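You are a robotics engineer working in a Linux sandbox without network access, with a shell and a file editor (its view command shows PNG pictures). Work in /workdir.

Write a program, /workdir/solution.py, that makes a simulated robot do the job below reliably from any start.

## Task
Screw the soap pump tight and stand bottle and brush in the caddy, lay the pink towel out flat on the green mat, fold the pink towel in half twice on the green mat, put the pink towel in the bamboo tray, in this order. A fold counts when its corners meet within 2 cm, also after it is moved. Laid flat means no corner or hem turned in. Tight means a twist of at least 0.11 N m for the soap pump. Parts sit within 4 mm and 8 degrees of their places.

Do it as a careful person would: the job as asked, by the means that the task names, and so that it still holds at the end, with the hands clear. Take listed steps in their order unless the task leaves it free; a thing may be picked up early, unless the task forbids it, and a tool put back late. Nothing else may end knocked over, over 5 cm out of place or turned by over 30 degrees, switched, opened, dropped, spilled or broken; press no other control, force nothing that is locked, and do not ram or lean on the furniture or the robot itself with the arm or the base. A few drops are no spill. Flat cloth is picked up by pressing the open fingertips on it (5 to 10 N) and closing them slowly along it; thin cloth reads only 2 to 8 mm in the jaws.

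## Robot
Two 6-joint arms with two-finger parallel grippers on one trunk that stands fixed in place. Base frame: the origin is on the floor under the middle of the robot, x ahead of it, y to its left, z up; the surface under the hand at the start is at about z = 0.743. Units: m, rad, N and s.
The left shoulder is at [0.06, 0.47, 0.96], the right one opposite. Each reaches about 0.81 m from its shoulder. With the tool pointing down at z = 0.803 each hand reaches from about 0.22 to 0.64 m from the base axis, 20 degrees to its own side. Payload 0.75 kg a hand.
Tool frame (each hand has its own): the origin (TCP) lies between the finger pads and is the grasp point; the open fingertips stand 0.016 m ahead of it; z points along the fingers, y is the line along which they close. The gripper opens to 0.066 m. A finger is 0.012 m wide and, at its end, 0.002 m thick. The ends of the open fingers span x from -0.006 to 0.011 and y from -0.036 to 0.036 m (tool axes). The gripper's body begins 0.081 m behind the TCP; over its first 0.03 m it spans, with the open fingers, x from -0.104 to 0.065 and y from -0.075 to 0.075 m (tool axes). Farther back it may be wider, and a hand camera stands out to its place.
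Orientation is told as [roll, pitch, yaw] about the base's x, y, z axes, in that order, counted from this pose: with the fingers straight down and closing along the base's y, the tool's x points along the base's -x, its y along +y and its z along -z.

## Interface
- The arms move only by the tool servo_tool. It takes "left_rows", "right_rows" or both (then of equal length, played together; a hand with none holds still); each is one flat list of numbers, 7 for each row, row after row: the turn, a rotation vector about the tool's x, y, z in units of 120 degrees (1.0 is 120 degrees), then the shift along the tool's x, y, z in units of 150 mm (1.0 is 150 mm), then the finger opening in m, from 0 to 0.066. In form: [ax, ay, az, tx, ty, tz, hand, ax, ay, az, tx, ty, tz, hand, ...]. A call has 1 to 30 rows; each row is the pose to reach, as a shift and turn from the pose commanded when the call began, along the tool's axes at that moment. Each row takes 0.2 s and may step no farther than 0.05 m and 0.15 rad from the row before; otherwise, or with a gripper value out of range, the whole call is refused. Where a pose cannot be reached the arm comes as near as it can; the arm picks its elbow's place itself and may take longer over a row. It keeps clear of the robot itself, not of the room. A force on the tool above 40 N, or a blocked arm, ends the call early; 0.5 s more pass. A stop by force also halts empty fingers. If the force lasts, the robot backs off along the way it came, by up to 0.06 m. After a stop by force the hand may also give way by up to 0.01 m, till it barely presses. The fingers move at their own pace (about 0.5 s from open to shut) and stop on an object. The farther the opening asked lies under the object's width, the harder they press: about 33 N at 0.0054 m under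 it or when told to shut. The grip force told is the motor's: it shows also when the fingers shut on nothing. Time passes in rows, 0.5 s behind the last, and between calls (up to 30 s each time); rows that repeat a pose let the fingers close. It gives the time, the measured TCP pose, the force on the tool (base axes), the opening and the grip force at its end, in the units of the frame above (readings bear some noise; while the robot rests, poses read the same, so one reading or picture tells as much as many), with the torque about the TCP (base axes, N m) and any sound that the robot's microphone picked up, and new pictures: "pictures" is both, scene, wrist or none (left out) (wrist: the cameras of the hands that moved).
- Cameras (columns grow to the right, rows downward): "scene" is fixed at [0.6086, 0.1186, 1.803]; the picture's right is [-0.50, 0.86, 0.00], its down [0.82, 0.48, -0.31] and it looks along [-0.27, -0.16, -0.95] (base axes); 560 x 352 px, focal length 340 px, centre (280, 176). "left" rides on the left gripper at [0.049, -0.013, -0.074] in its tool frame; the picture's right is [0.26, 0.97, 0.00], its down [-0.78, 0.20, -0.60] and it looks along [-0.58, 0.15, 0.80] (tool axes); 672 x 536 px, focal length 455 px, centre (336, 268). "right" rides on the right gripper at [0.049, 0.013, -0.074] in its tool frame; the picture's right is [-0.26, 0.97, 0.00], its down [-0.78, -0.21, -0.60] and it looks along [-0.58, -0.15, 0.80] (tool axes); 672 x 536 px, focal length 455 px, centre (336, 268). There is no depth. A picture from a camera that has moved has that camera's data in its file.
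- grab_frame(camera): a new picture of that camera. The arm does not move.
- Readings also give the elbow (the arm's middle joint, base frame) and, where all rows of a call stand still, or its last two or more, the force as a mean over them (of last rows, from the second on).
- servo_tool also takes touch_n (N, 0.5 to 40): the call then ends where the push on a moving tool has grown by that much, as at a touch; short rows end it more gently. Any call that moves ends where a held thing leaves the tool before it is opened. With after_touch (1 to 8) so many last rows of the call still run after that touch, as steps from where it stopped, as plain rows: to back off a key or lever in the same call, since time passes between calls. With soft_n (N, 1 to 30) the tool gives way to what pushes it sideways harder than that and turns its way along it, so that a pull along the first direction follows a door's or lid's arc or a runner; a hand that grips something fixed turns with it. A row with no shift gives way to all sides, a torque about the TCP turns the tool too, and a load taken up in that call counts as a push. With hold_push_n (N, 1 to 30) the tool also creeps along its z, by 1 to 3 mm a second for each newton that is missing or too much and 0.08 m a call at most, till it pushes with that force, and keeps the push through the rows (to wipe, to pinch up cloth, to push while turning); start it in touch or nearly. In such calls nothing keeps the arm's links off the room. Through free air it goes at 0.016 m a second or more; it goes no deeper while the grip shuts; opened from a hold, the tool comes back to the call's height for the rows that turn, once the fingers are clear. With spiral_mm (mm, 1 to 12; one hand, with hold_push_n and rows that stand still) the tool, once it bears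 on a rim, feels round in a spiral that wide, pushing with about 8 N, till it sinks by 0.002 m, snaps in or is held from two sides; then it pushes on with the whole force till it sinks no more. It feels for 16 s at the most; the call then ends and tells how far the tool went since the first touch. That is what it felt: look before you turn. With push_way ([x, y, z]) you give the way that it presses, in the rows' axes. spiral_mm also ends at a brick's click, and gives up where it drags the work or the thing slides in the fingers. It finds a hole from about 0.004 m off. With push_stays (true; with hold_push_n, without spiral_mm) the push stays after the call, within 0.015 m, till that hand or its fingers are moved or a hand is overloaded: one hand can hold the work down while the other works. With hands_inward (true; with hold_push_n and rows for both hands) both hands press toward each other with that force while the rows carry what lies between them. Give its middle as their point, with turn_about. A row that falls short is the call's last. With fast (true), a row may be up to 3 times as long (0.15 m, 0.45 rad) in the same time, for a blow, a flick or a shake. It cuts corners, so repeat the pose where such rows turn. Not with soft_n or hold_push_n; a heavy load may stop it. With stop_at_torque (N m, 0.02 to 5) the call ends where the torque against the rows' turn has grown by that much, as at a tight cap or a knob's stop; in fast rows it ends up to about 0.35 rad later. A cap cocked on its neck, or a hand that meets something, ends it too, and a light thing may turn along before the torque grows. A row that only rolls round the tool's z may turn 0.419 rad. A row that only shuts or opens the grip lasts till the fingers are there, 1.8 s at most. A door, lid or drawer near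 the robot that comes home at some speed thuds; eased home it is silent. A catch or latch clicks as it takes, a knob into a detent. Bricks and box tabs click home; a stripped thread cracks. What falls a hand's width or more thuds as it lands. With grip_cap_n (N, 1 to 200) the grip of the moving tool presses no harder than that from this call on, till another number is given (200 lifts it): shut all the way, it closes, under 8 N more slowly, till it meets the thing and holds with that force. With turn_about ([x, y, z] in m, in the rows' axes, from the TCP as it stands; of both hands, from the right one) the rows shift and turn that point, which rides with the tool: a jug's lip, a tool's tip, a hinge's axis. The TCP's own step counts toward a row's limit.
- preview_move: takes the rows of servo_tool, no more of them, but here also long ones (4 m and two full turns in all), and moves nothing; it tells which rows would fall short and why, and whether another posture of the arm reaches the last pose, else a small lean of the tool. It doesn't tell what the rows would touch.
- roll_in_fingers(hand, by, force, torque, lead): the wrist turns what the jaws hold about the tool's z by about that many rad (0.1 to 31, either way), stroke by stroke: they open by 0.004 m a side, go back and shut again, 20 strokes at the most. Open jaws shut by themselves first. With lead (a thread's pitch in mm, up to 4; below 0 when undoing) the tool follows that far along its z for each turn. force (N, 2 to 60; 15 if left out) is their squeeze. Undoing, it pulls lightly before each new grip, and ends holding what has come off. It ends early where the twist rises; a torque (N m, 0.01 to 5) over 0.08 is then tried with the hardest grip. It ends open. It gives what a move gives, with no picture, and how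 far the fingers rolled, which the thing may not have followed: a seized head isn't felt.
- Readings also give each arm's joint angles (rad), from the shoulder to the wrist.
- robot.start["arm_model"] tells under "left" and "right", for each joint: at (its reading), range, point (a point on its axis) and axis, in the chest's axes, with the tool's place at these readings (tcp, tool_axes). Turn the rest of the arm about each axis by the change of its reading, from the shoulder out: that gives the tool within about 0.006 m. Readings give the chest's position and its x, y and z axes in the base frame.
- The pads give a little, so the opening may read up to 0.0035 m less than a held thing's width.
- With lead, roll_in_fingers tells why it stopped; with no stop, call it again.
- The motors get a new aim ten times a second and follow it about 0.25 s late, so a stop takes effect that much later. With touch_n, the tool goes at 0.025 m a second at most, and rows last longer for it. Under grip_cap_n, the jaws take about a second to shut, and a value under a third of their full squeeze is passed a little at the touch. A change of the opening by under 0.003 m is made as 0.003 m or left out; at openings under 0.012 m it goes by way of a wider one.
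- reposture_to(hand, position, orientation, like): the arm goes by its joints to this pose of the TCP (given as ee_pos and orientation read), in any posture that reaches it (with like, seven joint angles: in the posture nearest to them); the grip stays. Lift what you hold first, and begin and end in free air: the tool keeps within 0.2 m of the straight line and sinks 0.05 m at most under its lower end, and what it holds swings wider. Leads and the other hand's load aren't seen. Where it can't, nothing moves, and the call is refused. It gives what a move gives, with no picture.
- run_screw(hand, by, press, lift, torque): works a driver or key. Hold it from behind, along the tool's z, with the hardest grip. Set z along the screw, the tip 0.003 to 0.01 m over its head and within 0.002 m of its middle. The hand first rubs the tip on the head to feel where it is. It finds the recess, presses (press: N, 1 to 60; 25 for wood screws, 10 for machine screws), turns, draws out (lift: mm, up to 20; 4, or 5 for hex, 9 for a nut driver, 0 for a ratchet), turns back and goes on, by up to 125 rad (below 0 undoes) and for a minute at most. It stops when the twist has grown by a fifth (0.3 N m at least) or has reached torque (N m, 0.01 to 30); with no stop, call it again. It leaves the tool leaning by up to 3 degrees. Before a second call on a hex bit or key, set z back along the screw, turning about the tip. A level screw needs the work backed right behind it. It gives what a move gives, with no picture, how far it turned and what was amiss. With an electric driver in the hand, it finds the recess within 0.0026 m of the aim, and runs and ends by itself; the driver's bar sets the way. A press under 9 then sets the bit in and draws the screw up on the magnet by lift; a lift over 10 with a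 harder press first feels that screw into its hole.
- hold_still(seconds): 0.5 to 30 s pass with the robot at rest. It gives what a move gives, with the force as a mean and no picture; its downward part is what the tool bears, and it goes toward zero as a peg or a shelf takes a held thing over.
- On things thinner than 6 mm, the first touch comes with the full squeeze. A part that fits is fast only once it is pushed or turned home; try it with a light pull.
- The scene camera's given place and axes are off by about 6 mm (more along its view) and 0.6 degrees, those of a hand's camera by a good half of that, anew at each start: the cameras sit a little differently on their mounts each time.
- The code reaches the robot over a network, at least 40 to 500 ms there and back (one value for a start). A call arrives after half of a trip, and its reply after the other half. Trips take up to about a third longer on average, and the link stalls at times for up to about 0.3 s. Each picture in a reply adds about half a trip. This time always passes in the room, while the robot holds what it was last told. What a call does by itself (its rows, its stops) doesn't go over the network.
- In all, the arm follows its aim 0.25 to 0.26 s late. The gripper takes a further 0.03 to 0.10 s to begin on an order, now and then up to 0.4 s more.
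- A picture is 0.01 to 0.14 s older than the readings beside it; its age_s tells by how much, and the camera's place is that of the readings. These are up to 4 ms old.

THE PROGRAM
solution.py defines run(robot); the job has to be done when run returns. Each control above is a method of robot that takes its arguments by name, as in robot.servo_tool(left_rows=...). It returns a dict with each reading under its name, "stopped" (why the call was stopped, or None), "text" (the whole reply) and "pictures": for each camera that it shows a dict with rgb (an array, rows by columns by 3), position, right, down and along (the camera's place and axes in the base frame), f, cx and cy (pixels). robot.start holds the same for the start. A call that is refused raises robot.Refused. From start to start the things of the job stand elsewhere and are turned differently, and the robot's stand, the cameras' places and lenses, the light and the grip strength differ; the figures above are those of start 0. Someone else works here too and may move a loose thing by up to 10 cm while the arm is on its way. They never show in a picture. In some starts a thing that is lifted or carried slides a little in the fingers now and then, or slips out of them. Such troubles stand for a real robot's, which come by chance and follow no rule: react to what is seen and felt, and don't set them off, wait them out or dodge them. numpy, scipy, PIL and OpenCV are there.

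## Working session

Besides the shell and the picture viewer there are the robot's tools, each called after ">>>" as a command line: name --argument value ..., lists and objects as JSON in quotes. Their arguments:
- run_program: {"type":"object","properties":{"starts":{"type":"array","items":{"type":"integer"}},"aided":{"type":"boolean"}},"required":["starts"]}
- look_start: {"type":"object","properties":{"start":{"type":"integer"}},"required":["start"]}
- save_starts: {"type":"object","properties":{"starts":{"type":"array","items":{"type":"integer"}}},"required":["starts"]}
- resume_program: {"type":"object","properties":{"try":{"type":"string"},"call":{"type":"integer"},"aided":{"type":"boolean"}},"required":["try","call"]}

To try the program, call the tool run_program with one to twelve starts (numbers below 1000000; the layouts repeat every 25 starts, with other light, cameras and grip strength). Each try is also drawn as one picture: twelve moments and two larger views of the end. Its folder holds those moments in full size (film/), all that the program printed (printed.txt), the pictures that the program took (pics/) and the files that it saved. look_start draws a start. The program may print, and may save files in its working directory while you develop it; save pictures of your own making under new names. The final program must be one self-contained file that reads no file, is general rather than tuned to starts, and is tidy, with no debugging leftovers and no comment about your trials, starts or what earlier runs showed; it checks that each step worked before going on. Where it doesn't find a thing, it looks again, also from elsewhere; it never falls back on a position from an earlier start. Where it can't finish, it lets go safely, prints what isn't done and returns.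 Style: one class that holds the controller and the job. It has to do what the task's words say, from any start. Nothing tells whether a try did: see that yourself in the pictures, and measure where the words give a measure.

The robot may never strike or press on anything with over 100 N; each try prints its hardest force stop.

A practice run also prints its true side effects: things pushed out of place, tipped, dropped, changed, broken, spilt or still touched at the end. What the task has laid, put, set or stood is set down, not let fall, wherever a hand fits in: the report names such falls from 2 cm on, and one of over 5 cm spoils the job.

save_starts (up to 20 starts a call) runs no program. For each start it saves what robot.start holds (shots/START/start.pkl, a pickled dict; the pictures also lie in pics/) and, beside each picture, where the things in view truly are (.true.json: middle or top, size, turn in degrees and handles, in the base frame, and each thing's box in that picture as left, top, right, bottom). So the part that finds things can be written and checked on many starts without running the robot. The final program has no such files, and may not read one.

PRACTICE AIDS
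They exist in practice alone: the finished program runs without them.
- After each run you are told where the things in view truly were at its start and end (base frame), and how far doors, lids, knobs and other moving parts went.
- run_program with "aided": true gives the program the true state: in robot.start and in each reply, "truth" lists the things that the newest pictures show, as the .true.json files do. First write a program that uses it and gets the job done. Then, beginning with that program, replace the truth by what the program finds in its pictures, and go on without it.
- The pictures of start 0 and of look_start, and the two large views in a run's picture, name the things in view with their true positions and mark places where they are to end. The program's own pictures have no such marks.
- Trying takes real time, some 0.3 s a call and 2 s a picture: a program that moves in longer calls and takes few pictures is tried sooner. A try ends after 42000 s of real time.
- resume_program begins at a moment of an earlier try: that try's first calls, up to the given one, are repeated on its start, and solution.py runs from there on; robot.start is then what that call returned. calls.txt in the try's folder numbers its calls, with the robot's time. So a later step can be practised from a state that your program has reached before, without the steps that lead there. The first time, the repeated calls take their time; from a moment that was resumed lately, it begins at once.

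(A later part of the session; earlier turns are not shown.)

```bash
cd /workdir/dev; cat src/m_things.py; cat exp/pm3.py; cat devbase.py; cat build.sh
```

```text
    # ------------------------------------------------------------ finding the small things

    def drawn(self, view, *shapes):
        """The part of a picture that these things cover, with a margin."""
        parts = [placed(self.things[shape.name], part) for shape in shapes if shape.name in self.things
                 for part in shape.parts + shape.bulk]
        return cv2.dilate(silhouette(view, parts).view(np.uint8), np.ones((7, 7), np.uint8)) > 0

    def notice(self, view, shape, track=False):
        """Notes where a thing rests, if a picture shows it. Tracking, its last pose is tried first."""
        last = self.things.get(shape.name)
        hidden = self.drawn(view, *{PUMP.name: [CADDY], CADDY.name: [DISPENSER]}.get(shape.name, []))
        pose, quality = fit_outline(view, shape, last, ON_TABLE, hidden) if track else (None, 0)
        if quality < 0.75:
            pose = find(view, shape, self.mat, hidden)
        if pose is not None:
            self.things[shape.name] = (pose[0], last[1]) if shape is DISPENSER else pose
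        self.seen(shape, pose, quality)
        return pose is not None

    def middle(self, shape):
        return placed(self.things[shape.name], shape.middle)

    def upright(self, shape):
        return self.things[shape.name][1][2, 2] > 0.9

    def locate(self, shape):
        """Looks for a thing where it was last, then with the scene camera, then all over the table."""
        def close_look(spot):
            distance = norm((spot - self.arm["left"].links.shoulder)[:2])
            return self.notice(self.watch("left", spot, 0.3, np.clip(2 * distance - 0.45, 0, 0.4)), shape)

        if shape.name in self.things and close_look(self.middle(shape)):
            return
        self.park("left")
        if self.notice(self.look("scene"), shape) and close_look(self.middle(shape)):
            return
        for x, y in ((0.3, 0.4), (0.47, 0.4), (0.64, 0.4), (0.64, 0.22), (0.47, 0.22), (0.3, 0.22), (0.3, 0.03), (0.47, 0.03)):
            if close_look(np.array([x, y, TABLE_Z + 0.03])) and close_look(self.middle(shape)):
                return
        raise Failure(f"the {shape.name} was not found")

    # ------------------------------------------------------------ taking, carrying and setting down

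    def columns(self, but):
        """Upright cylinders (x, y, top, radius) that hold the small things, except one."""
        return np.array([[*placed(pose, np.array(middle)) + radius * UP, radius] for name, pose in self.things.items()
                         if name != but.name for middle, radius in SHAPES[name].columns]).reshape(-1, 4)

    def has_room(self, position, axes, opening, shape, margin):
        """Whether the left hand can come to a pose from above without touching anything but a thing."""
        if not all(self.within_reach("left", position + rise * UP, axes) for rise in (0, 0.035)):
            return False
        points, columns = placed((position, axes), gripper_points(opening)), self.columns(shape)
        beside = norm(points[:, None, :2] - columns[:, :2]) - columns[:, 3]
        platform = np.maximum(points[:, 0] - PLATFORM_X, points[:, 2] - PLATFORM_Z)
        return (np.all(np.maximum(beside, 2 * (points[:, 2:] - columns[:, 2])) > margin) and platform.min() > margin
                and points[:, 2].min() > ground_height(self.mat, position) + 0.001)

    def upright_grips(self, shape, feet, grip, opening):
        """Tool poses with one common lean that hold a round thing standing at each of several places."""
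        for margin in (0.014, 0.007, 0.0):
            for lean in np.radians(sorted(range(-32, 53, 4), key=lambda lean: abs(lean - 1))):
                poses = []
                for foot in feet:
                    frames = (tool_axes(self.outward("left", foot) + spin, lean)
                              for spin in np.radians(sorted(range(-135, 136, 15), key=abs)))
                    options = ((foot + grip[0] * UP - axes @ [PAD_X, 0, grip[1]], axes) for axes in frames)
                    poses.append(next((pose for pose in options if self.has_room(*pose, opening, shape, margin)), None))
                if all(poses):
                    return poses
        raise Failure(f"there is no room to hold the {shape.name}")

    def collar_grip(self, shape, pose, height):
        """A tool pose over the pump's collar, with the nozzle between the fingers."""
        out = self.outward("left", pose[0])
        for lean in np.radians(np.arange(0, 30, 4)):
            for flip in (0, np.pi):
                axes = tool_axes(out + flip + wrap(heading(pose[1][:, 0]) - out, np.pi), lean, out)
                if self.upright(shape) and self.has_room(pose[0] + height * UP, axes, 0.055, shape, 0.002):
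                    return pose[0] + height * UP, axes
        raise Failure(f"there is no room to hold the {shape.name}")

    def take(self, shape, plan, opening, force, hover):
        """Grips a thing with the left hand as a plan for its pose says, following it if it is moved meanwhile."""
        for _ in range(4):
            position, axes = plan(self.things[shape.name])
            self.travel("left", self.pulled_in("left", position - hover * axes[:, 2] + 0.012 * axes[:, 0], axes), axes, opening)
            for _ in range(2):
                if not self.notice(self.look("left"), shape, track=True):
                    self.locate(shape)
                    break
                target, frame = plan(self.things[shape.name])
                if norm(target - position) > 0.012 or norm(turn_of(frame @ axes.T)) > 0.3:
                    break
                position, axes = target, frame
                self.move("left", position - 0.8 * hover * axes[:, 2], axes)
            else:
                return self.close_on(shape, position, axes, force)
        raise Failure(f"the {shape.name} could not be approached")

    def close_on(self, shape, position, axes, force):
        """The last stretch of a grip, corrected by a look between the fingers."""
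        expected = self.things[shape.name]
        stopped = self.move("left", position, axes, step=0.012)
        pose, quality = fit_outline(self.look("left"), shape, expected, CLOSE_BY, reach=0.005)
        self.seen(shape, pose, quality)
        if stopped or quality < 0.4:
            raise Failure(f"the {shape.name} is not between the fingers")
        shift = placed(pose, shape.middle) - placed(expected, shape.middle)
        self.move("left", position + np.clip(shift, [-0.01, -0.01, 0], 0.01))
        self.settle("left", 0.0012, 0.002, 4)
        origin, frame = in_frame(self.pose("left"), pose)
        width = self.set_fingers("left", 0.0, 7, grip_cap_n=force)
        self.say("grip", shape.name, mm(width), mm(origin))
        if abs(width - shape.width) > 0.005:
            raise Failure(f"the {shape.name} could not be gripped")
        self.held = origin - np.array([0, origin[1] - frame[1, 2] * (origin @ frame[:, 2]), 0]), frame
        self.cargo, self.things[shape.name] = shape, pose

    def foot(self):
        return placed(self.pose("left"), self.held[0])

    def check_hold(self):
        shape = self.cargo
        self.things[shape.name] = compose(self.pose("left"), self.held)
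        if self.width("left") < shape.width - 0.008:
            self.cargo = None
            raise Failure(f"the {shape.name} slipped from the fingers")

    def turned_like(self, axes):
        """The left tool's axes, turned about the vertical to face the way these do."""
        first = self.goal("left")[1]
        return about_z(heading((axes @ first.T)[:, 0])) @ first

    def carry(self, position, axes):
        """Carries the held thing to above a tool pose, by the way on which it can stay lowest."""
        shape, (start, first) = self.cargo, self.goal("left")
        columns, swing = self.columns(shape), heading((axes @ first.T)[:, 0])
        spin = self.spin("left") + swing - wrap(self.outward("left", position) - self.outward("left", start))
        swing += wrap(spin) - spin
        body = placed(compose((start, first), self.held), np.vstack(shape.parts + shape.bulk))
        under, radius = start[2] - body[:, 2].min(), norm((body - self.foot())[:, :2]).max()
        shares = np.linspace(0, 1, 2 + int(max(norm(position - start) / 0.022, abs(swing) / 0.12)))
        frames = [about_z(share * swing) @ first for share in shares]
        aside = np.cross(unit(at_height(position - start, 0)), UP)
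        options = []
        for bow in np.linspace(-0.16, 0.16, 9):
            points = start + shares[:, None] * (position - start) + bow * np.sin(np.pi * shares)[:, None] * aside
            feet = points + [frame @ self.held[0] for frame in frames]
            near = norm(feet[:, None, :2] - columns[:, :2]) < columns[:, 3] + radius + 0.02
            floor = np.where(near, columns[:, 2], MAT_Z).max(1, initial=MAT_Z) + 0.015 + under
            floor[-1] = max(floor[-1], position[2])
            points[:, 2] = (floor - 0.02 * np.maximum(np.abs(np.subtract.outer(*[np.arange(len(floor))] * 2)) - 1, 0)).max(1)
            fine = all(self.has_room(point, frame, shape.width, shape, 0.004) for point, frame in zip(points[1:-1], frames[1:-1]))
            options.append((points[:, 2].mean() + 0.05 * abs(bow) + (not fine), points))
        cost, points = min(options, key=lambda option: option[0])
        if cost > 1.5:
            points = options[4][1]
            points[:, 2] = np.maximum(points[:, 2], columns[:, 2].max() + 0.015 + under)
        path = []
        for point, frame in zip(points, frames):
            path += self.line("left", self.pulled_in("left", point, frame), frame, 0.033, path[-1] if path else None)
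        stopped = self.follow({"left": path})
        self.check_hold()
        if stopped:
            raise Failure(f"the way of the {shape.name} was blocked")

    def put_down(self, foot, axes=None):
        """Carries the held thing's foot to a spot of the mat and sets it down there."""
        here, first = self.goal("left")
        if axes is None:
            swing = self.outward("left", foot) - self.outward("left", here) - self.spin("left")
            frames = [about_z(swing + extra) @ first for extra in np.radians(sorted(range(-135, 136, 15), key=abs))]
            axes = next((frame for frame in frames
                         if self.has_room(foot - frame @ self.held[0], frame, OPEN, self.cargo, 0.005)), frames[0])
        self.carry(foot - axes @ self.held[0], axes)
        self.set_down(foot - axes @ self.held[0])

    def set_down(self, position):
        """Lowers what the left hand holds until it rests, and lets go."""
        shape = self.cargo
        self.move("left", position + 0.008 * UP, step=0.01)
        self.settle("left", 0.003, 0.002, 2)
        self.check_hold()
        self.move("left", position - 0.001 * UP, step=0.003, free=False)
        self.things[shape.name] = compose((position, self.goal("left")[1]), self.held)
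        self.let_go()

    def let_go(self):
        """Opens the left hand and draws it back from what stands between its fingers."""
        self.cargo = None
        self.set_fingers("left", min(OPEN, max(self.arm["left"].opening, self.width("left") + 0.022)), 4)
        here, axes = self.goal("left")
        if here[2] < SAFE_Z:
            self.move("left", self.pulled_in("left", here - 0.07 * axes[:, 2], axes), step=0.02)

    def recover(self):
        """After a step has failed: sets down what is held, and gets both hands clear."""
        if self.cargo:
            lying = not self.upright(self.cargo)
            spot = LYING_SPOT + 0.02 * UP if lying else BOTTLE_SPOT if self.cargo in (BOTTLE, DISPENSER) else STANDING_SPOT
            try:
                self.put_down(spot)
            except Failure:
                pass
        self.let_go()
        if self.goal("right")[0][2] < SAFE_Z:
            self.release_bottle()

    def persist(self, step, *arguments, attempts=4):
        """Does a step, and begins it anew where it fails."""
        for attempt in range(attempts):
            try:
                return step(*arguments)
            except Failure as failure:
                self.say("RETRY", failure)
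                self.recover()
                if attempt == attempts - 1:
                    raise

    # ------------------------------------------------------------ fitting one thing into another

    def sight(self, base, mouth):
        """Measures the held thing and another in one picture. Returns the offset from its foot to a spot of the other."""
        shape, view = self.cargo, self.look("left")
        self.check_hold()
        pose, quality = fit_outline(view, shape, self.things[shape.name], IN_HAND, reach=0.005)
        self.seen(shape, pose, quality, self.things[shape.name])
        if quality > 0.6:
            self.things[shape.name], self.held = pose, in_frame(self.pose("left"), pose)
        hidden = self.drawn(view, *(other for other in SHAPES.values() if other not in (base, CADDY)))
        pose, quality = fit_outline(view, base, self.things[base.name], CLOSE_BY * [1, 1, 0.5, 1, 1, 0.3], hidden)
        self.seen(base, pose, quality, self.things[base.name])
        if quality > 0.3:
            self.things[base.name] = pose
        return placed(self.things[base.name], mouth) - self.foot(), quality

    def press_down(self, distance):
        """Lowers the left hand in short steps straight over its spot, until it has gone so far or bears on something."""
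        spot = self.goal("left")[0]
        aim = spot.copy()
        for height in np.arange(0.004, distance + 0.008, 0.004):
            aim[2] = spot[2] - height
            stopped = self.move("left", aim, step=0.0021, free=False)
            drift = self.pose("left")[0] - at_height(spot, aim[2])
            if stopped or drift[2] > 0.006:
                return
            aim -= np.clip(0.5 * drift, -0.0008, 0.0008)

    def seat(self, base, mouth, axes, depth, play):
        """Brings the held thing's foot over an opening of another thing and lowers it in by a depth."""
        def aim(offset):
            frame = self.goal("left")[1]
            frame = turn(turn_between((frame @ self.held[1])[:, 2], UP)) @ frame
            return placed(self.things[base.name], mouth) + offset - frame @ self.held[0], frame

        axes = self.turned_like(axes)
        self.carry(placed(self.things[base.name], mouth) + 0.025 * UP + 0.03 * axes[:, 0] - axes @ self.held[0], axes)
        self.set_fingers("left", 0.0, 4)
        if self.sight(base, mouth)[1] < 0.3:
            raise Failure(f"the {base.name} is not where it was")
        for nudge in ([0, 0, 0], [0, 0, 0], [1, 0, 0], [-1, 0, 0], [0, 1, 0], [0, -1, 0]):
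            self.move("left", *aim(0.014 * UP), step=0.02)
            self.sight(base, mouth)
            self.move("left", *aim(0.005 * UP + play * axes @ nudge), step=0.005)
            self.settle("left", 0.0006, 0.003, 6)
            self.say("settled", mm(self.pose("left")[0] - self.goal("left")[0])); self.truth_line(self.cargo, base)
            self.press_down(depth + 0.005)
            sunk = self.sight(base, mouth)[0]
            self.say("sunk", mm(sunk)); self.truth_line(self.cargo, base)
            if sunk[2] > 0.6 * depth:
                return
        raise Failure(f"the {self.cargo.name} does not go into its place")

    # ------------------------------------------------------------ the pump, the bottle and the brush

    def fetch_bottle(self):
        """Stands the bottle on the mat, where both hands reach it."""
        def grips(pose):
            return self.upright_grips(BOTTLE, [pose[0], BOTTLE_SPOT], (0.06, 0.0), OPEN)

        self.take(BOTTLE, lambda pose: grips(pose)[0], OPEN, 25, 0.085)
        self.put_down(BOTTLE_SPOT)

    def lay_pump(self):
        """Lays the pump on the mat with its head pointing away from the left shoulder."""
        def plan(pose):
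            collar, along = placed(pose, 0.011 * UP), heading(pose[1][:, 2])
            out = self.outward("left", collar)
            for margin in (0.008, 0.0):
                for off, lean in sorted(((off, lean) for off in (0, -15, 15, -30, 30, -75, 75) for lean in range(0, 45, 4)),
                                        key=lambda option: 1.5 * abs(option[0]) + option[1]):
                    axes = tool_axes(along + np.radians(off), np.radians(lean), out)
                    for rise in (0.0, 0.003, 0.006):
                        position = collar + rise * UP - axes @ [PAD_X, 0, 0.007]
                        if self.has_room(position, axes, 0.048, PUMP, margin):
                            return position, axes
            raise Failure("there is no room to hold the soap pump")

        self.take(PUMP, plan, 0.048, 15, 0.06)
        swing = about_z(self.outward("left", LYING_SPOT) - heading(self.things[PUMP.name][1][:, 2]))
        self.put_down(LYING_SPOT + 0.0195 * UP, swing @ self.goal("left")[1])

    def stand_pump(self):
        """Takes the lying pump with the hand leaning back, and swings it upright."""
        pose = self.things[PUMP.name]
        axes = tool_axes(heading(pose[1][:, 2]), np.radians(-38))
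        position = placed(pose, 0.0125 * UP) - axes @ [PAD_X, 0, 0.008]
        self.travel("left", position - 0.04 * axes[:, 2], axes, 0.05)
        self.close_on(PUMP, position, axes, 10)
        frame = tool_axes(self.outward("left", STANDING_SPOT), np.radians(50))
        rim = placed(self.held, lathed((15.7, 0)))
        end = at_height(STANDING_SPOT - frame @ self.held[0], MAT_Z - (rim @ frame.T)[:, 2].min())
        path = self.line("left", position + 0.03 * UP)
        self.follow({"left": path + self.line("left", end + 0.025 * UP, frame, start=path[-1])})
        self.set_down(end)

    def hold_bottle(self):
        """The right hand grips the bottle from the side."""
        pose = self.things[BOTTLE.name]
        axes = tool_axes(self.outward("right", pose[0]) + 0.35, np.radians(85))
        grip = 0.066 * UP - axes @ [PAD_X, 0, 0.004]
        self.travel("right", pose[0] + grip - 0.08 * axes[:, 2] + 0.005 * UP, axes, OPEN)
        for back in (0.04, 0.0):
            pose, quality = fit_outline(self.look("right"), BOTTLE, pose, CLOSE_BY * [1, 1, 1.5, 3, 3, 1], reach=0.012)
            self.seen(BOTTLE, pose, quality, self.things[BOTTLE.name])
            if quality < 0.35:
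                raise Failure("the soap bottle is not where it was")
            self.move("right", pose[0] + grip - back * axes[:, 2], step=0.012)
        self.settle("right", tries=3)
        if abs(self.set_fingers("right", 0.0, 7, grip_cap_n=25) - BOTTLE.width) > 0.005:
            raise Failure("the soap bottle could not be held")

    def release_bottle(self):
        self.set_fingers("right", OPEN)
        here, axes = self.goal("right")
        self.move("right", here - 0.08 * axes[:, 2], step=0.02)
        self.move("right", at_height(self.goal("right")[0], SAFE_Z))
        self.park("right")

    def put_on_pump(self):
        """Brings the bottle and the pump to the mat, and seats the pump on the bottle's neck."""
        self.locate(BOTTLE)
        if norm((self.things[BOTTLE.name][0] - BOTTLE_SPOT)[:2]) > 0.02:
            self.fetch_bottle()
        for _ in range(4):
            self.locate(PUMP)
            pose = self.things[PUMP.name]
            if self.upright(PUMP):
                break
            aside = wrap(heading(pose[1][:, 2]) - self.outward("left", LYING_SPOT))
            if abs(aside) < 0.3 and norm((pose[0] - LYING_SPOT)[:2]) < 0.025:
                self.stand_pump()
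            else:
                self.lay_pump()
        self.take(PUMP, lambda pose: self.collar_grip(PUMP, pose, COLLAR_GRIP), 0.055, 30, 0.065)
        self.hold_bottle()
        self.seat(BOTTLE, NECK, tool_axes(self.outward("left", BOTTLE_SPOT) + 0.5), 0.0065, 0.0012)
        self.cargo = None

    def grip_collar(self, axes):
        """Takes the pump anew where it sits on the bottle."""
        self.close_on(PUMP, self.things[PUMP.name][0] + COLLAR_GRIP * UP, axes, 30)
        self.cargo = None
        self.move("left", self.goal("left")[0] - 0.003 * UP, free=False)

    def tighten(self):
        """Screws the seated pump tight. The hand goes back by half turns, which keep the nozzle between its fingers."""
        if self.goal("right")[0][2] > SAFE_Z:
            self.locate(BOTTLE)
            pose = placed(self.things[BOTTLE.name], NECK - 0.007 * UP), self.things[PUMP.name][1]
            self.things[PUMP.name] = pose
            self.hold_bottle()
            position, axes = self.collar_grip(PUMP, pose, COLLAR_GRIP)
            self.travel("left", position + 0.05 * UP, axes, OPEN)
            self.grip_collar(axes)
        stops = 0
        for _ in range(16):
            turned, stopped = self.roll("left", self.roll_room("left")[1], 0.2, stop_at_torque=0.2)
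            self.say("stroke %.2f" % turned, mm(self.pose("left")[0]), mm(self.width("left")), (stopped or "")[:90]); self.truth_line(PUMP, BOTTLE)
            if self.width("left") < PUMP.width - 0.005:
                raise Failure("the soap pump slipped from the fingers")
            self.things[PUMP.name] = compose(self.pose("left"), self.held)
            stops = stops + 1 if stopped and turned < 0.6 else int(bool(stopped))
            if stops == 2:
                return
            if not stopped or self.roll_room("left")[1] < 1.0:
                self.set_fingers("left", OPEN)
                self.move("left", self.pose("left")[0])
                self.roll("left", -np.pi)
                if not self.arm["left"].sure:
                    self.resync("left")
                self.grip_collar(self.goal("left")[1])
        raise Failure("the soap pump does not get tight")

    def screw_on_pump(self):
        self.put_on_pump()
        self.state("on")
        self.persist(self.tighten, attempts=2)
        nozzle, foot = heading(self.things.pop(PUMP.name)[1][:, 0]), self.things.pop(BOTTLE.name)[0]
        self.things[DISPENSER.name] = at_height(foot, MAT_Z), about_z(nozzle)
        self.let_go()
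        self.release_bottle()

    def stand_in_caddy(self, shape):
        def hole():
            return placed(self.things[CADDY.name], HOLES[shape.name])

        def grips(pose):
            return self.upright_grips(shape, [pose[0], hole() - 0.024 * UP], (0.055, 0.006), 0.05)

        self.locate(CADDY)
        self.locate(shape)
        if shape is BRUSH:
            self.things[DISPENSER.name] = placed(self.things[CADDY.name], HOLES[DISPENSER.name] - 0.026 * UP), np.eye(3)
            self.take(shape, lambda pose: grips(pose)[0], 0.05, 25, 0.06)
            axes = grips(self.things[shape.name])[1][1]
        else:
            self.take(shape, lambda pose: self.collar_grip(shape, pose, 0.096 + COLLAR_GRIP), 0.055, 30, 0.06)
            out = self.outward("left", hole())
            axes = tool_axes(out + wrap(heading(self.things[CADDY.name][1][:, 1]) - out, np.pi))
        self.seat(CADDY, HOLES[shape.name], axes, 0.026, 0.003)
        self.let_go()
        pose, quality = fit_outline(self.look("left"), shape, (hole() - 0.026 * UP, np.eye(3)), CLOSE_BY)
        self.seen(shape, pose, quality, (hole() - 0.026 * UP,))
        if quality < 0.5 or norm(pose[0] - hole() + 0.026 * UP) > 0.012:
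            raise Failure(f"the {shape.name} does not stand in the caddy")

    def fill_caddy(self):
        scene = self.look("scene")
        for shape in (CADDY, BOTTLE, BRUSH, PUMP):
            self.notice(scene, shape)
        self.persist(self.screw_on_pump)
        self.state("tight")
        self.persist(self.stand_in_caddy, DISPENSER)
        self.persist(self.stand_in_caddy, BRUSH)
def run(robot):
    j=Dev(robot); j.quick()
    try:
        j.fill_caddy(); j.truth_line(BOTTLE,BRUSH,CADDY)
        j.travel('left',j.goal('left')[0]+.1*UP,j.goal('left')[1]); j.park('left')
    except Failure as e: j.say('FAIL',e)
    j.done()
# ======================= development only =======================
import pickle, time, os, sys
np.set_printoptions(precision=4,suppress=True,linewidth=170)
def mm(v): return np.round(np.asarray(v)*1000,1)
class Dev(Job):
    def __init__(self,robot):
        self.resumed=robot.start['time_s']>0.5
        self.t0=time.time(); self.lags=[]; self.views=[]; self.verbose=False
        if self.resumed:
            s0=pickle.load(open('/workdir/shots/0/start.pkl','rb')); real=robot.start
            robot.start={**s0,**real,'pictures':s0['pictures'],'arm_model':s0['arm_model']}
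        super().__init__(robot)
        try: self.variant=int(os.getcwd().split('start')[-1])
        except Exception: self.variant=0
        self.key='%.4f_%.4f_%.1f'%(robot.start['left_ee_pos'][0],robot.start['right_ee_pos'][1],robot.start['pictures'].get('scene',{}).get('f',0))
        self.truths={t['name']:t for t in robot.start.get('truth',[])}
    def say(self,*a):
        with open('log.txt','a') as f: print('[%5.1f]'%self.reading['time_s'],*a,file=f)
        if a and str(a[0]).isupper() and a[0]!='TOWEL': print('[%5.1f r%4.0f]'%(self.reading['time_s'],time.time()-self.t0),*a,flush=True)
    def truth(self,name,cam='scene'):
        if cam: self.look(cam)
        return self.truths.get(name)
    def look(self,name):
        v=super().look(name)
        for t in self.reading.get('truth',[]): self.truths[t['name']]=t
        d={k:w for k,w in vars(v).items() if k!='rgb'}; d['t']=self.reading['time_s']; d['truth']=self.reading.get('truth'); d['n']=len(self.views)
        d['pose']={h:self.pose(h) for h in HANDS}; d['white']=self.white.get(name); d['mat']=self.mat; d['width']={h:self.width(h) for h in HANDS}
        os.makedirs('v',exist_ok=True); cv2.imwrite('v/%03d_%s.png'%(d['n'],name),v.rgb[...,::-1]); self.views.append(d); v.n=d['n']
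        pickle.dump(self.views,open('views.pkl','wb')); return v
    def follow(self,paths,openings=None,free=True,**o):
        before={h:self.read_joints(h) for h in paths}
        s=super().follow(paths,openings,free,**o)
        for h in paths:
            a=self.arm[h]
            if not s and not o and free: self.lags.append((h,before[h],self.read_joints(h),a.command.copy(),a.way.copy(),np.array(paths[h][-2] if len(paths[h])>1 else before[h])-paths[h][-1]))
            if self.verbose or s: self.say(h,len(paths[h]),'at',mm(self.pose(h)[0]),'err',mm(self.pose(h)[0]-forward(a.links,paths[h][-1])[0]),'F',self.reading[h+'_contact_force'],'w',mm(self.width(h)),(s or '')[:200])
        return s
    def state(self,name):
        pickle.dump({k:v for k,v in vars(self).items() if k not in('variant','robot','reading','t0','views','lags','resumed')},open(name+'.pkl','wb')); self.say('state',name,'time',self.reading['time_s'])
    def restore(self,path): vars(self).update(pickle.load(open('/workdir/runs/'+path+'.pkl','rb')))
    def adopt(self,path,sync=HANDS):
        self.restore(path)
        for h in HANDS:
            a=self.arm[h]; q=self.read_joints(h); a.goal=self.joints(h); a.command=q-sag_and_friction(a.links,q)[0]; a.way=np.zeros(6); a.bias*=0
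            a.opening=self.width(h) if self.width(h)>.02 else 0.
            if h in sync: self.resync(h)
    def quick(self):
        f='/workdir/dev/cal/'+self.key+'.pkl'
        if os.path.exists(f):
            c=pickle.load(open(f,'rb')); self.mat,self.scene_error,self.white=c[:3]
            for h in HANDS:
                self.resync(h); self.arm[h].offset,self.arm[h].camera=c[3][h]; self.arm[h].goal=self.arm[h].goal+self.arm[h].offset
            self.follow({h:self.line(h,at_height(self.goal(h)[0],1.05)) for h in HANDS}); self.park(*HANDS)
        else:
            self.calibrate()
            pickle.dump((self.mat,self.scene_error,self.white,{h:(self.arm[h].offset,self.arm[h].camera) for h in HANDS}),open('cal_'+self.key+'.pkl','wb'))
        self.say('mat',self.mat)
    def tw(self):
        t=self.truth('pink towel')
        if t: self.say('TOWEL',np.int32(mm(t['own_corners'])).tolist(),t['lies_open'],t['top_z'],'tips',[np.int32(mm(self.pose(h)[0]+self.pose(h)[1]@FINGERTIP)).tolist() for h in HANDS],[float(mm(self.width(h))) for h in HANDS])
        return t
    def true_pose(self,shape):
        t=self.truths.get({'brush':'nail brush','caddy':'stone caddy',DISPENSER.name:'soap bottle'}.get(shape.name,shape.name))
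        return t
    def seen(self,shape,pose,quality=None,before=None):
        t=self.true_pose(shape)
        if pose is None: self.say('  see',shape.name,'NONE'); return
        c=placed(pose,np.array({'soap pump':[.0055,0,.0215],'caddy':[0,0,.017],'brush':[0,0,.033]}.get(shape.name,[0,0,.054])))
        self.say('  see',shape.name,mm(pose[0]).tolist(),'tilt %.0f'%np.degrees(np.arccos(np.clip(pose[1][2,2],-1,1))),'err',t and mm(c-t['centre']).tolist(),'' if quality is None else 'q %.2f'%quality,'' if before is None else 'moved %s'%mm(pose[0]-before[0]).tolist())
    def truth_line(self,*shapes):
        if not self.truths: return
        self.look('left'); self.say('  true',*[(s.name[-5:],np.int32(mm(t['centre'])).tolist(),t['yaw'],t['tilt']) for s in shapes for t in [self.true_pose(s)] if t],'F',self.reading['left_contact_force'],'T',self.reading['left_ft_torque'])
    def tail(self):
        return ' | '.join(l for l in self.reading['text'].split('\n') if not l.startswith(('left_','right_','chest','time_s','truth')))[:500]
    def done(self): pickle.dump(self.lags,open('lags.pkl','wb'))
#!/bin/bash
# build.sh [experiment]  -> solution.py
cd /workdir/dev
for f in /workdir/runs/*/cal_*.pkl; do [ -f "$f" ] && cp -n "$f" cal/$(basename $f | sed 's/^cal_//'); done
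cat src/[a-y]_*.py > lib.py
if [ -n "$1" ]; then cat lib.py devbase.py exp/$1.py > ../solution.py; else cat lib.py src/z_run.py > ../solution.py; fi
python3 -m py_compile ../solution.py && echo built $1 $(date)
```

```bash
cd /workdir/dev; cat src/c_cloth.py src/p_towel.py; cat exp/tw3.py; sed -n 36,56p src/j_motion.py
```

```text
# ---------------------------------------------------------------- the towel in pictures

def finger_mask(view):
    """The part of a hand camera's picture that its own fingers hide."""
    mask = np.zeros(view.rgb.shape[:2], np.uint8)
    if view.name != "scene":
        for edges in finger_edges(view.opening).reshape(2, 3, 2, 3):
            ends = project(view.mount, edges)
            far = ends[:, 0] + 2000 * unit(ends[:, 1] - ends[:, 0])
            cv2.fillConvexPoly(mask, cv2.convexHull(np.int32([ends[0, 0], ends[2, 0], far[0], far[2]])), 1)
    return cv2.dilate(mask, np.ones((13, 13), np.uint8)) > 0


def pink_mask(view):
    bright, red, blue = colours(view.rgb, view.white)
    pink = (red > 0.12) & (red + blue > 0.14) & (blue > -0.12) & (bright * np.expm1(red) > 0.05)
    return (opened(pink, 3) > 0) & ~finger_mask(view)


def cell_places(cells):
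    return np.asarray(cells, float)[..., ::-1] * CELL + GRID[0, 0, :2]


def cloth_map(views, z):
    """Two maps of the table: where the towel is, and where it surely is not. Later views overrule earlier ones."""
    cloth, bare = np.zeros((2,) + GRID.shape[:2], bool)
    for view in views:
        pixels = project(view, GRID + z * UP)
        pink = pink_mask(view)
        bright = colours(view.rgb, view.white)[0]
        clear = ((green_mask(view.rgb) > 0) | (bright > 0.5)) & ~finger_mask(view)
        known = cv2.morphologyEx((clear | pink).astype(np.uint8), cv2.MORPH_CLOSE, np.ones((7, 7), np.uint8))
        known = within(pink, pixels) & (sample(known.astype(np.float32), pixels) > 0.99)
        pink = sample(pink.astype(np.float32), pixels) > 0.5
        cloth, bare = np.where(known, pink, cloth), np.where(known, ~pink, bare)
    parts = blobs(cloth, 150)
    if not parts:
        raise Failure("the towel is not in view")
    return binary_fill_holes(parts[0]), bare


def cloth_tip(cloth, direction, near=None):
    """The point of the cloth that lies farthest in a direction, and the way from it into the cloth."""
    points = GRID[cloth]
    if near is not None:
        points = points[norm(points[:, :2] - near[:2]) < 0.06]
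    if len(points) < 50:
        raise Failure("the towel's corner is not in view")
    for _ in range(2):
        tip = points[np.argsort(points @ direction)[-3:]].mean(0)
        direction = unit(tip - points[norm(points - tip) < 0.035].mean(0))
        points = points[norm(points - tip) < 0.05]
    return tip, -direction


    # ------------------------------------------------------------ holding cloth

    def fingertip(self, hand):
        position, axes = self.goal(hand)
        return position + axes @ FINGERTIP

    def spin(self, hand):
        """How far the hand is rolled against the plane of its arm."""
        arm = self.arm[hand]
        return -arm.goal[5] * arm.links.sense[5] - arm.goal[3] * arm.links.sense[3] * np.cos(arm.goal[4])

    def easy_axes(self, hand, tip, spin):
        """The most upright tool that reaches a point with its fingertips."""
        out = self.outward(hand, tip)
        for lean in np.radians(np.arange(0, 120, 4)):
            axes = tool_axes(out + spin, lean, out)
            if self.within_reach(hand, tip - axes @ FINGERTIP, axes):
                return axes
        raise Failure(f"the {hand} hand cannot reach {np.round(tip, 3)}")

    def pinch_axes(self, hand, tip, closing, freedom=0.0, roll=0.0):
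        """A tool that closes about along a heading; roll lowers the finger that lies toward that heading."""
        out, options = self.outward(hand, tip), []
        for lean in np.radians(np.arange(0, 53, 4)):
            for off in np.linspace(-freedom, freedom, 9 if freedom else 1):
                yaw = out + wrap(closing + off - np.pi / 2 - out, np.pi)
                axes = turn(roll * level(closing + off + np.pi / 2)) @ tool_axes(yaw, lean)
                if all(self.within_reach(hand, tip + rise * UP - axes @ FINGERTIP, axes) for rise in (0, 0.04)):
                    options.append((lean + 0.7 * abs(off), axes))
        if not options:
            raise Failure(f"the {hand} hand cannot reach {np.round(tip, 3)}")
        return min(options, key=lambda option: option[0])[1]

    def trace(self, tips, axes=None, step=0.03, **options):
        """Leads the fingertips of one or both hands through lists of points, in step with each other."""
        legs = {hand: [] for hand in tips}
        for hand, points in tips.items():
            joints, spin = self.arm[hand].goal, self.spin(hand)
            for k, point in enumerate(points):
                frame = axes[hand][k] if axes else self.easy_axes(hand, point, spin)
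                leg = np.array([joints] + self.line(hand, point - frame @ FINGERTIP, frame, step / 3, joints))
                legs[hand].append(leg)
                joints = leg[-1]
        counts = [max(1, round(max(len(leg) - 1 for leg in both) / 3)) for both in zip(*legs.values())]
        return self.follow({hand: [row for leg, count in zip(legs[hand], counts) for row in resampled(leg, count)]
                            for hand in tips}, **options)

    def hover(self, hand, tip, axes, height=0.11):
        """Looks at a point of the table from just above, with the fingers open."""
        for lower in np.arange(0, height, 0.01):
            position = tip + (height - lower) * (0.3 * axes[:, 0] - axes[:, 2]) - axes @ FINGERTIP
            if self.within_reach(hand, position, axes):
                break
        self.swing(hand, position, axes, OPEN)
        return self.look(hand)

    def slide_fingers(self, ends, opening, rows, **options):
        """Moves the fingers steadily to an opening while the fingertips' middle goes to a point."""
        paths, openings = {}, {}
        for hand, end in ends.items():
            axes, first = self.goal(hand)[1], self.arm[hand].goal
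            last = self.line(hand, end - axes @ FINGERTIP)[-1]
            paths[hand] = list(resampled(np.array([first, last]), rows)) + [last] * 2
            openings[hand] = np.r_[np.linspace(self.arm[hand].opening, opening, rows + 1)[1:], opening, opening]
        return self.follow(paths, openings, free=False, **options)

    def pinch(self, grips, span=0.054, layers=1):
        """Presses the open fingertips on the cloth and closes them along it.

        A grip is (middle of the open fingertips, where they are to meet, tool axes)."""
        axes = {hand: [grip[2]] * 2 for hand, grip in grips.items()}
        rise = {hand: (LAYER * layers - PRESS + 0.005 * abs(frame[2, 0])) * UP for hand, (_, _, frame) in grips.items()}
        self.trace({hand: [grip[0] + rise[hand] + 0.045 * UP, grip[0] + rise[hand] + 0.02 * UP]
                    for hand, grip in grips.items()}, axes, openings=dict.fromkeys(grips, span))
        for _ in range(3):
            self.trace({hand: [grip[0] + rise[hand]] for hand, grip in grips.items()}, axes, 0.008, free=False)
            errors = {hand: self.pose(hand)[0][2] - self.goal(hand)[0][2] - PRESS for hand in grips}
            self.say("press", mm(list(errors.values())))
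            rise = {hand: rise[hand] + errors[hand] * UP for hand in grips}
            if min(errors.values()) > -0.0025:
                break
        self.slide_fingers({hand: grip[1] + rise[hand] for hand, grip in grips.items()}, 0.0, 10)
        self.trace({hand: [self.fingertip(hand) + 0.03 * UP] for hand in grips}, axes, 0.015)
        self.say("width", [mm(self.width(hand)) for hand in grips])
        return all(self.holds_cloth(hand) for hand in grips)

    def edge_grip(self, hand, edge, outward, span=0.054, roll=0.1, freedom=0.0):
        """A grip in which one finger holds the cloth down while the other sweeps its edge up against it."""
        edge = at_height(edge, MAT_Z)
        axes = self.pinch_axes(hand, edge, heading(outward), freedom, roll)
        across = axes[:, 1] * np.sign(axes[:, 1] @ outward)
        outer = edge + 0.006 * unit(at_height(across, 0))
        return outer - span / 2 * across - LAYER * UP, at_height(outer - span * across, MAT_Z) - 0.002 * UP, axes

    def holds_cloth(self, hand):
        return self.width(hand) > 0.001

    def watch(self, hand, target, distance, slant=0.4, bearing=None):
        """A picture of a target from a hand's camera, taken as steeply as the arm allows."""
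        camera = self.arm[hand].camera
        bearing = self.outward(hand, target) if bearing is None else bearing
        for slant in np.arange(slant, 1.7, 0.05):
            ahead, axes = tool_axes(bearing, slant)[:, 2], tool_axes(bearing, slant - 0.62)
            axes = turn(turn_between(axes @ camera.axes[:, 2], ahead)) @ axes
            position = target - distance * ahead - axes @ camera.position
            if self.within_reach(hand, position, axes):
                break
        self.travel(hand, position, axes, OPEN)
        return self.look(hand)

    def on_mat(self, x, y, z=0.0):
        return at_height(self.mat, MAT_Z) + about_z(self.mat[2]) @ [x, y, z]

    # ------------------------------------------------------------ spreading the towel

    def grab_heap(self):
        """Takes the towel anywhere. Returns the hand that holds it."""
        middle = GRID[cloth_map([self.look("scene")], MAT_Z + 0.02)[0]].mean(0) + MAT_Z * UP
        hand = "left" if middle[1] > 0.05 else "right"
        for attempt in range(3):
            cloth = cloth_map([self.watch(hand, middle, 0.42)], MAT_Z + 0.015)[0]
            depth = cv2.distanceTransform(cloth.astype(np.uint8), cv2.DIST_L2, 5) * CELL
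            points = GRID[depth > min(0.03 + 0.015 * attempt, 0.8 * depth.max())]
            point = at_height(points[np.argmin(norm(points - self.on_mat(0, 0)))], MAT_Z)
            axes = self.pinch_axes(hand, point, self.outward(hand, point) + np.pi / 2, 0.4)
            if self.pinch({hand: (point, point, axes)}, layers=2):
                return hand
        raise Failure("the towel could not be picked up")

    def hanging_length(self, hand, watcher):
        """Lifts the towel clear by one hand; the other's camera measures how far it hangs down."""
        side = SIDE[hand]
        top = np.array([0.35, 0.07 * side, 1.39])
        self.trace({hand: [(self.fingertip(hand) + top) / 2, top]}, step=0.045)
        view = self.watch(watcher, top - 0.4 * UP, 0.42, 1.42, 1.3 * side)
        parts = blobs(pink_mask(view), 500)
        if not parts or not self.holds_cloth(hand):
            raise Failure("the towel slipped from the fingers")
        ray, ahead = rays(view, outline(parts[0])), unit(at_height(top - view.position, 0))
        points = view.position + ray * ((top - view.position) @ ahead / (ray @ ahead))[:, None]
        return top[2] - points[:, 2].min()

    def take_lowest_corner(self, hand, taker, length):
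        """Trails the hanging towel's lowest corner on the mat, where the other hand pinches it."""
        side = SIDE[hand]
        first = np.array([0.37, -0.03 * side, MAT_Z + length + 0.015])
        self.trace({hand: [first, first + [0, 0.25 * side, -0.19]]}, step=0.035)
        spot = at_height(first + [0, 0.04 * side, 0], MAT_Z)
        for _ in range(3):
            view = self.watch(taker, spot, 0.33, 0.6, 1.3 * side)
            tip, inward = cloth_tip(cloth_map([view], MAT_Z + 0.005)[0], -side * level(np.pi / 2))
            self.say("corner", taker, mm(tip), inward)
            if self.variant % 2:
                point = at_height(tip + 0.025 * inward, MAT_Z)
                grip = point, point, self.pinch_axes(taker, point, heading(inward) + np.pi / 2, 0.6)
            else:
                grip = self.edge_grip(taker, tip + 0.005 * inward, -inward, freedom=0.3)
            if self.pinch({taker: grip}):
                return
        raise Failure("the towel's corner could not be picked up")

    def take_diagonal(self):
        """Passes the towel from hand to hand until they hold opposite corners."""
        hand = self.grab_heap()
        for turn_number in range(5):
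            other = HANDS[hand == "left"]
            length = self.hanging_length(hand, other)
            self.say("length", length); self.tw()
            self.take_lowest_corner(hand, other, length)
            if turn_number and length > 0.45:
                return
            self.trace({other: [np.array([0.37, 0.05 * SIDE[other], 1.05])]}, step=0.045)
            self.set_fingers(hand, OPEN)
            hand = other
        raise Failure("the towel's corners were not found")

    def lay_out(self, span, drop, x, y):
        """Lifts the towel taut between both hands and lays it down, ending with the hands at x, about y."""
        def point(hand, ahead, height, share=0.5):
            return self.on_mat(ahead, y + SIDE[hand] * span * share, height)

        start = x - drop - 0.03
        self.trace({hand: [point(hand, start + 0.1, drop + 0.06, 0.4), point(hand, start + 0.07, drop + 0.08),
                           point(hand, start + 0.02, drop + 0.02)] for hand in HANDS}, step=0.04)
        self.tw()
        self.trace({hand: [point(hand, x - 0.03, 0.035), point(hand, x, 0.018)] for hand in HANDS}, step=0.03)
        self.tw()

    def take_long_edge(self):
        """From opposite corners, the left hand changes to the corner that shares a long edge with the right's."""
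        self.lay_out(norm(TOWEL) - (0.05 if self.variant % 2 else 0.075), 0.235, 0.12, -0.05)
        self.set_fingers("left", OPEN)
        self.trace({"left": [self.fingertip("left") + 0.15 * UP]}, step=0.045)
        spot = self.on_mat(-0.1, 0.03)
        for _ in range(3):
            view = self.watch("left", spot, 0.33)
            tip, inward = cloth_tip(cloth_map([view], MAT_Z + 0.005)[0], level(np.radians(160)))
            self.say("flap", mm(tip), inward)
            if self.pinch({"left": self.edge_grip("left", tip + 0.005 * inward, -inward)}):
                return
        raise Failure("the towel's corner could not be picked up")
X,Y=level(0),level(np.pi/2)
def corners(j):
    c=np.array(j.tw()['own_corners']); c[:,2]=MAT_Z; m=c.mean(0)
    return {(sx,h):c[np.argmax((c-m)@[sx*1.5,SIDE[h],0])] for sx in(-1,1) for h in HANDS}
def let_go(j,shift,opening=.05):
    j.slide_fingers({h:j.fingertip(h)+d for h,d in shift.items()},opening,4)
    j.trace({h:[j.fingertip(h)+.12*UP] for h in shift},{h:[j.goal(h)[1]] for h in shift} if all(j.within_reach(h,j.goal(h)[0]+.12*UP,j.goal(h)[1]) for h in shift) else None,step=.04)
def flat(j):
    j.take_diagonal(); j.take_long_edge()
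    j.lay_out(TOWEL[1]-.06,.26,.14-.03,-.02); j.look('left'); j.look('right')
    let_go(j,{h:.02*unit(X+SIDE[h]*Y) for h in HANDS})
    j.tw(); j.look('left'); j.look('right'); j.state('flat')
def fold1(j,kind):
    c=corners(j); grips={}; outs={}; ends={}
    for h in HANDS:
        s=SIDE[h]
        if kind==0: out=s*Y; e=c[1,h]-.012*X
        if kind==1: out=X; e=c[1,h]-.015*s*Y
        if kind==2: out=unit(X+s*Y); e=c[1,h]-.005*out
        grips[h]=j.edge_grip(h,e,out); d=grips[h][1]-c[1,h]
        ends[h]=at_height(c[-1,h]+[abs(d[0])+[.02,.005,.01][kind],d[1],0],MAT_Z); outs[h]=.02*out*[-1,1,1]
    j.say('fold1',kind,j.pinch(grips))
    p={h:j.fingertip(h) for h in HANDS}; H=(p['left']-ends['left'])[0]/2
    j.trace({h:[p[h]+(ends[h]-p[h])*.25+.07*UP,at_height((p[h]+ends[h])/2,MAT_Z+H+.01),ends[h]+.04*X+.06*UP] for h in HANDS},{h:[grips[h][2],grips[h][2],j.pinch_axes(h,ends[h],heading(grips[h][2][:,1]))] for h in HANDS},step=.025)
    j.look('left'); j.look('right'); j.tw()
    j.trace({h:[ends[h]+.026*UP] for h in HANDS},{h:[j.goal(h)[1]] for h in HANDS},step=.02); j.tw(); j.look('left'); j.look('right')
    let_go(j,outs); j.tw(); j.look('left'); j.look('right'); j.state('fold1')
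def fold2(j,roll):
    c=np.array(j.tw()['own_corners']); c=c[np.argsort(c[:,1])]; h='right'
    e=c[:2].mean(0)+.06*X; e[1]=c[:2,1].min(); j.park('left')
    g=j.edge_grip(h,e,-Y,roll=roll); j.hover(h,g[1],g[2]); j.say('fold2',roll,j.pinch({h:g})); j.look(h)
    p=j.fingertip(h); R=j.pinch_axes(h,p,-np.pi/2)
    j.trace({h:[p+.1*UP,at_height(p,MAT_Z+.2)]},{h:[g[2],R]},step=.025); j.watch('left',j.on_mat(-.07,0),.4,.8,-1.4)
    c=np.array(j.tw()['own_corners']); c=c[np.argsort(c[:,2])]; t=at_height(c[:2].mean(0)+.06*X-.045*Y,MAT_Z+.04)
    R=j.easy_axes(h,t,-j.outward(h,t))
    j.trace({h:[t-.05*Y+.07*UP,t]},{h:[R]*2},step=.025); j.tw(); j.look('left')
    let_go(j,{h:.02*Y}); j.look(h); j.park(h); j.tw(); j.look('left'); j.state('fold2')
def run(robot):
    j=Dev(robot); j.quick()
    try:
        flat(j); fold1(j,j.variant%3); fold2(j,[.2,.7][j.variant//3%2])
    except Failure as e: j.say('FAIL',e)
    j.done()
    def joints(self, hand):
        return self.read_joints(hand) + self.arm[hand].offset

    def pose(self, hand):
        return forward(self.arm[hand].links, self.joints(hand))

    def goal(self, hand):
        return forward(self.arm[hand].links, self.arm[hand].goal)

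    def width(self, hand):
        return self.reading[hand + "_grip_width"]

    def solve(self, hand, position, axes, near=None, margin=0.11):
        arm = self.arm[hand]
        return inverse(arm.links, position, axes, arm.goal if near is None else near, margin)

    def outward(self, hand, point):
        return heading(point - self.arm[hand].links.shoulder)

    def within_reach(self, hand, position, axes):
        links = self.arm[hand].links
```

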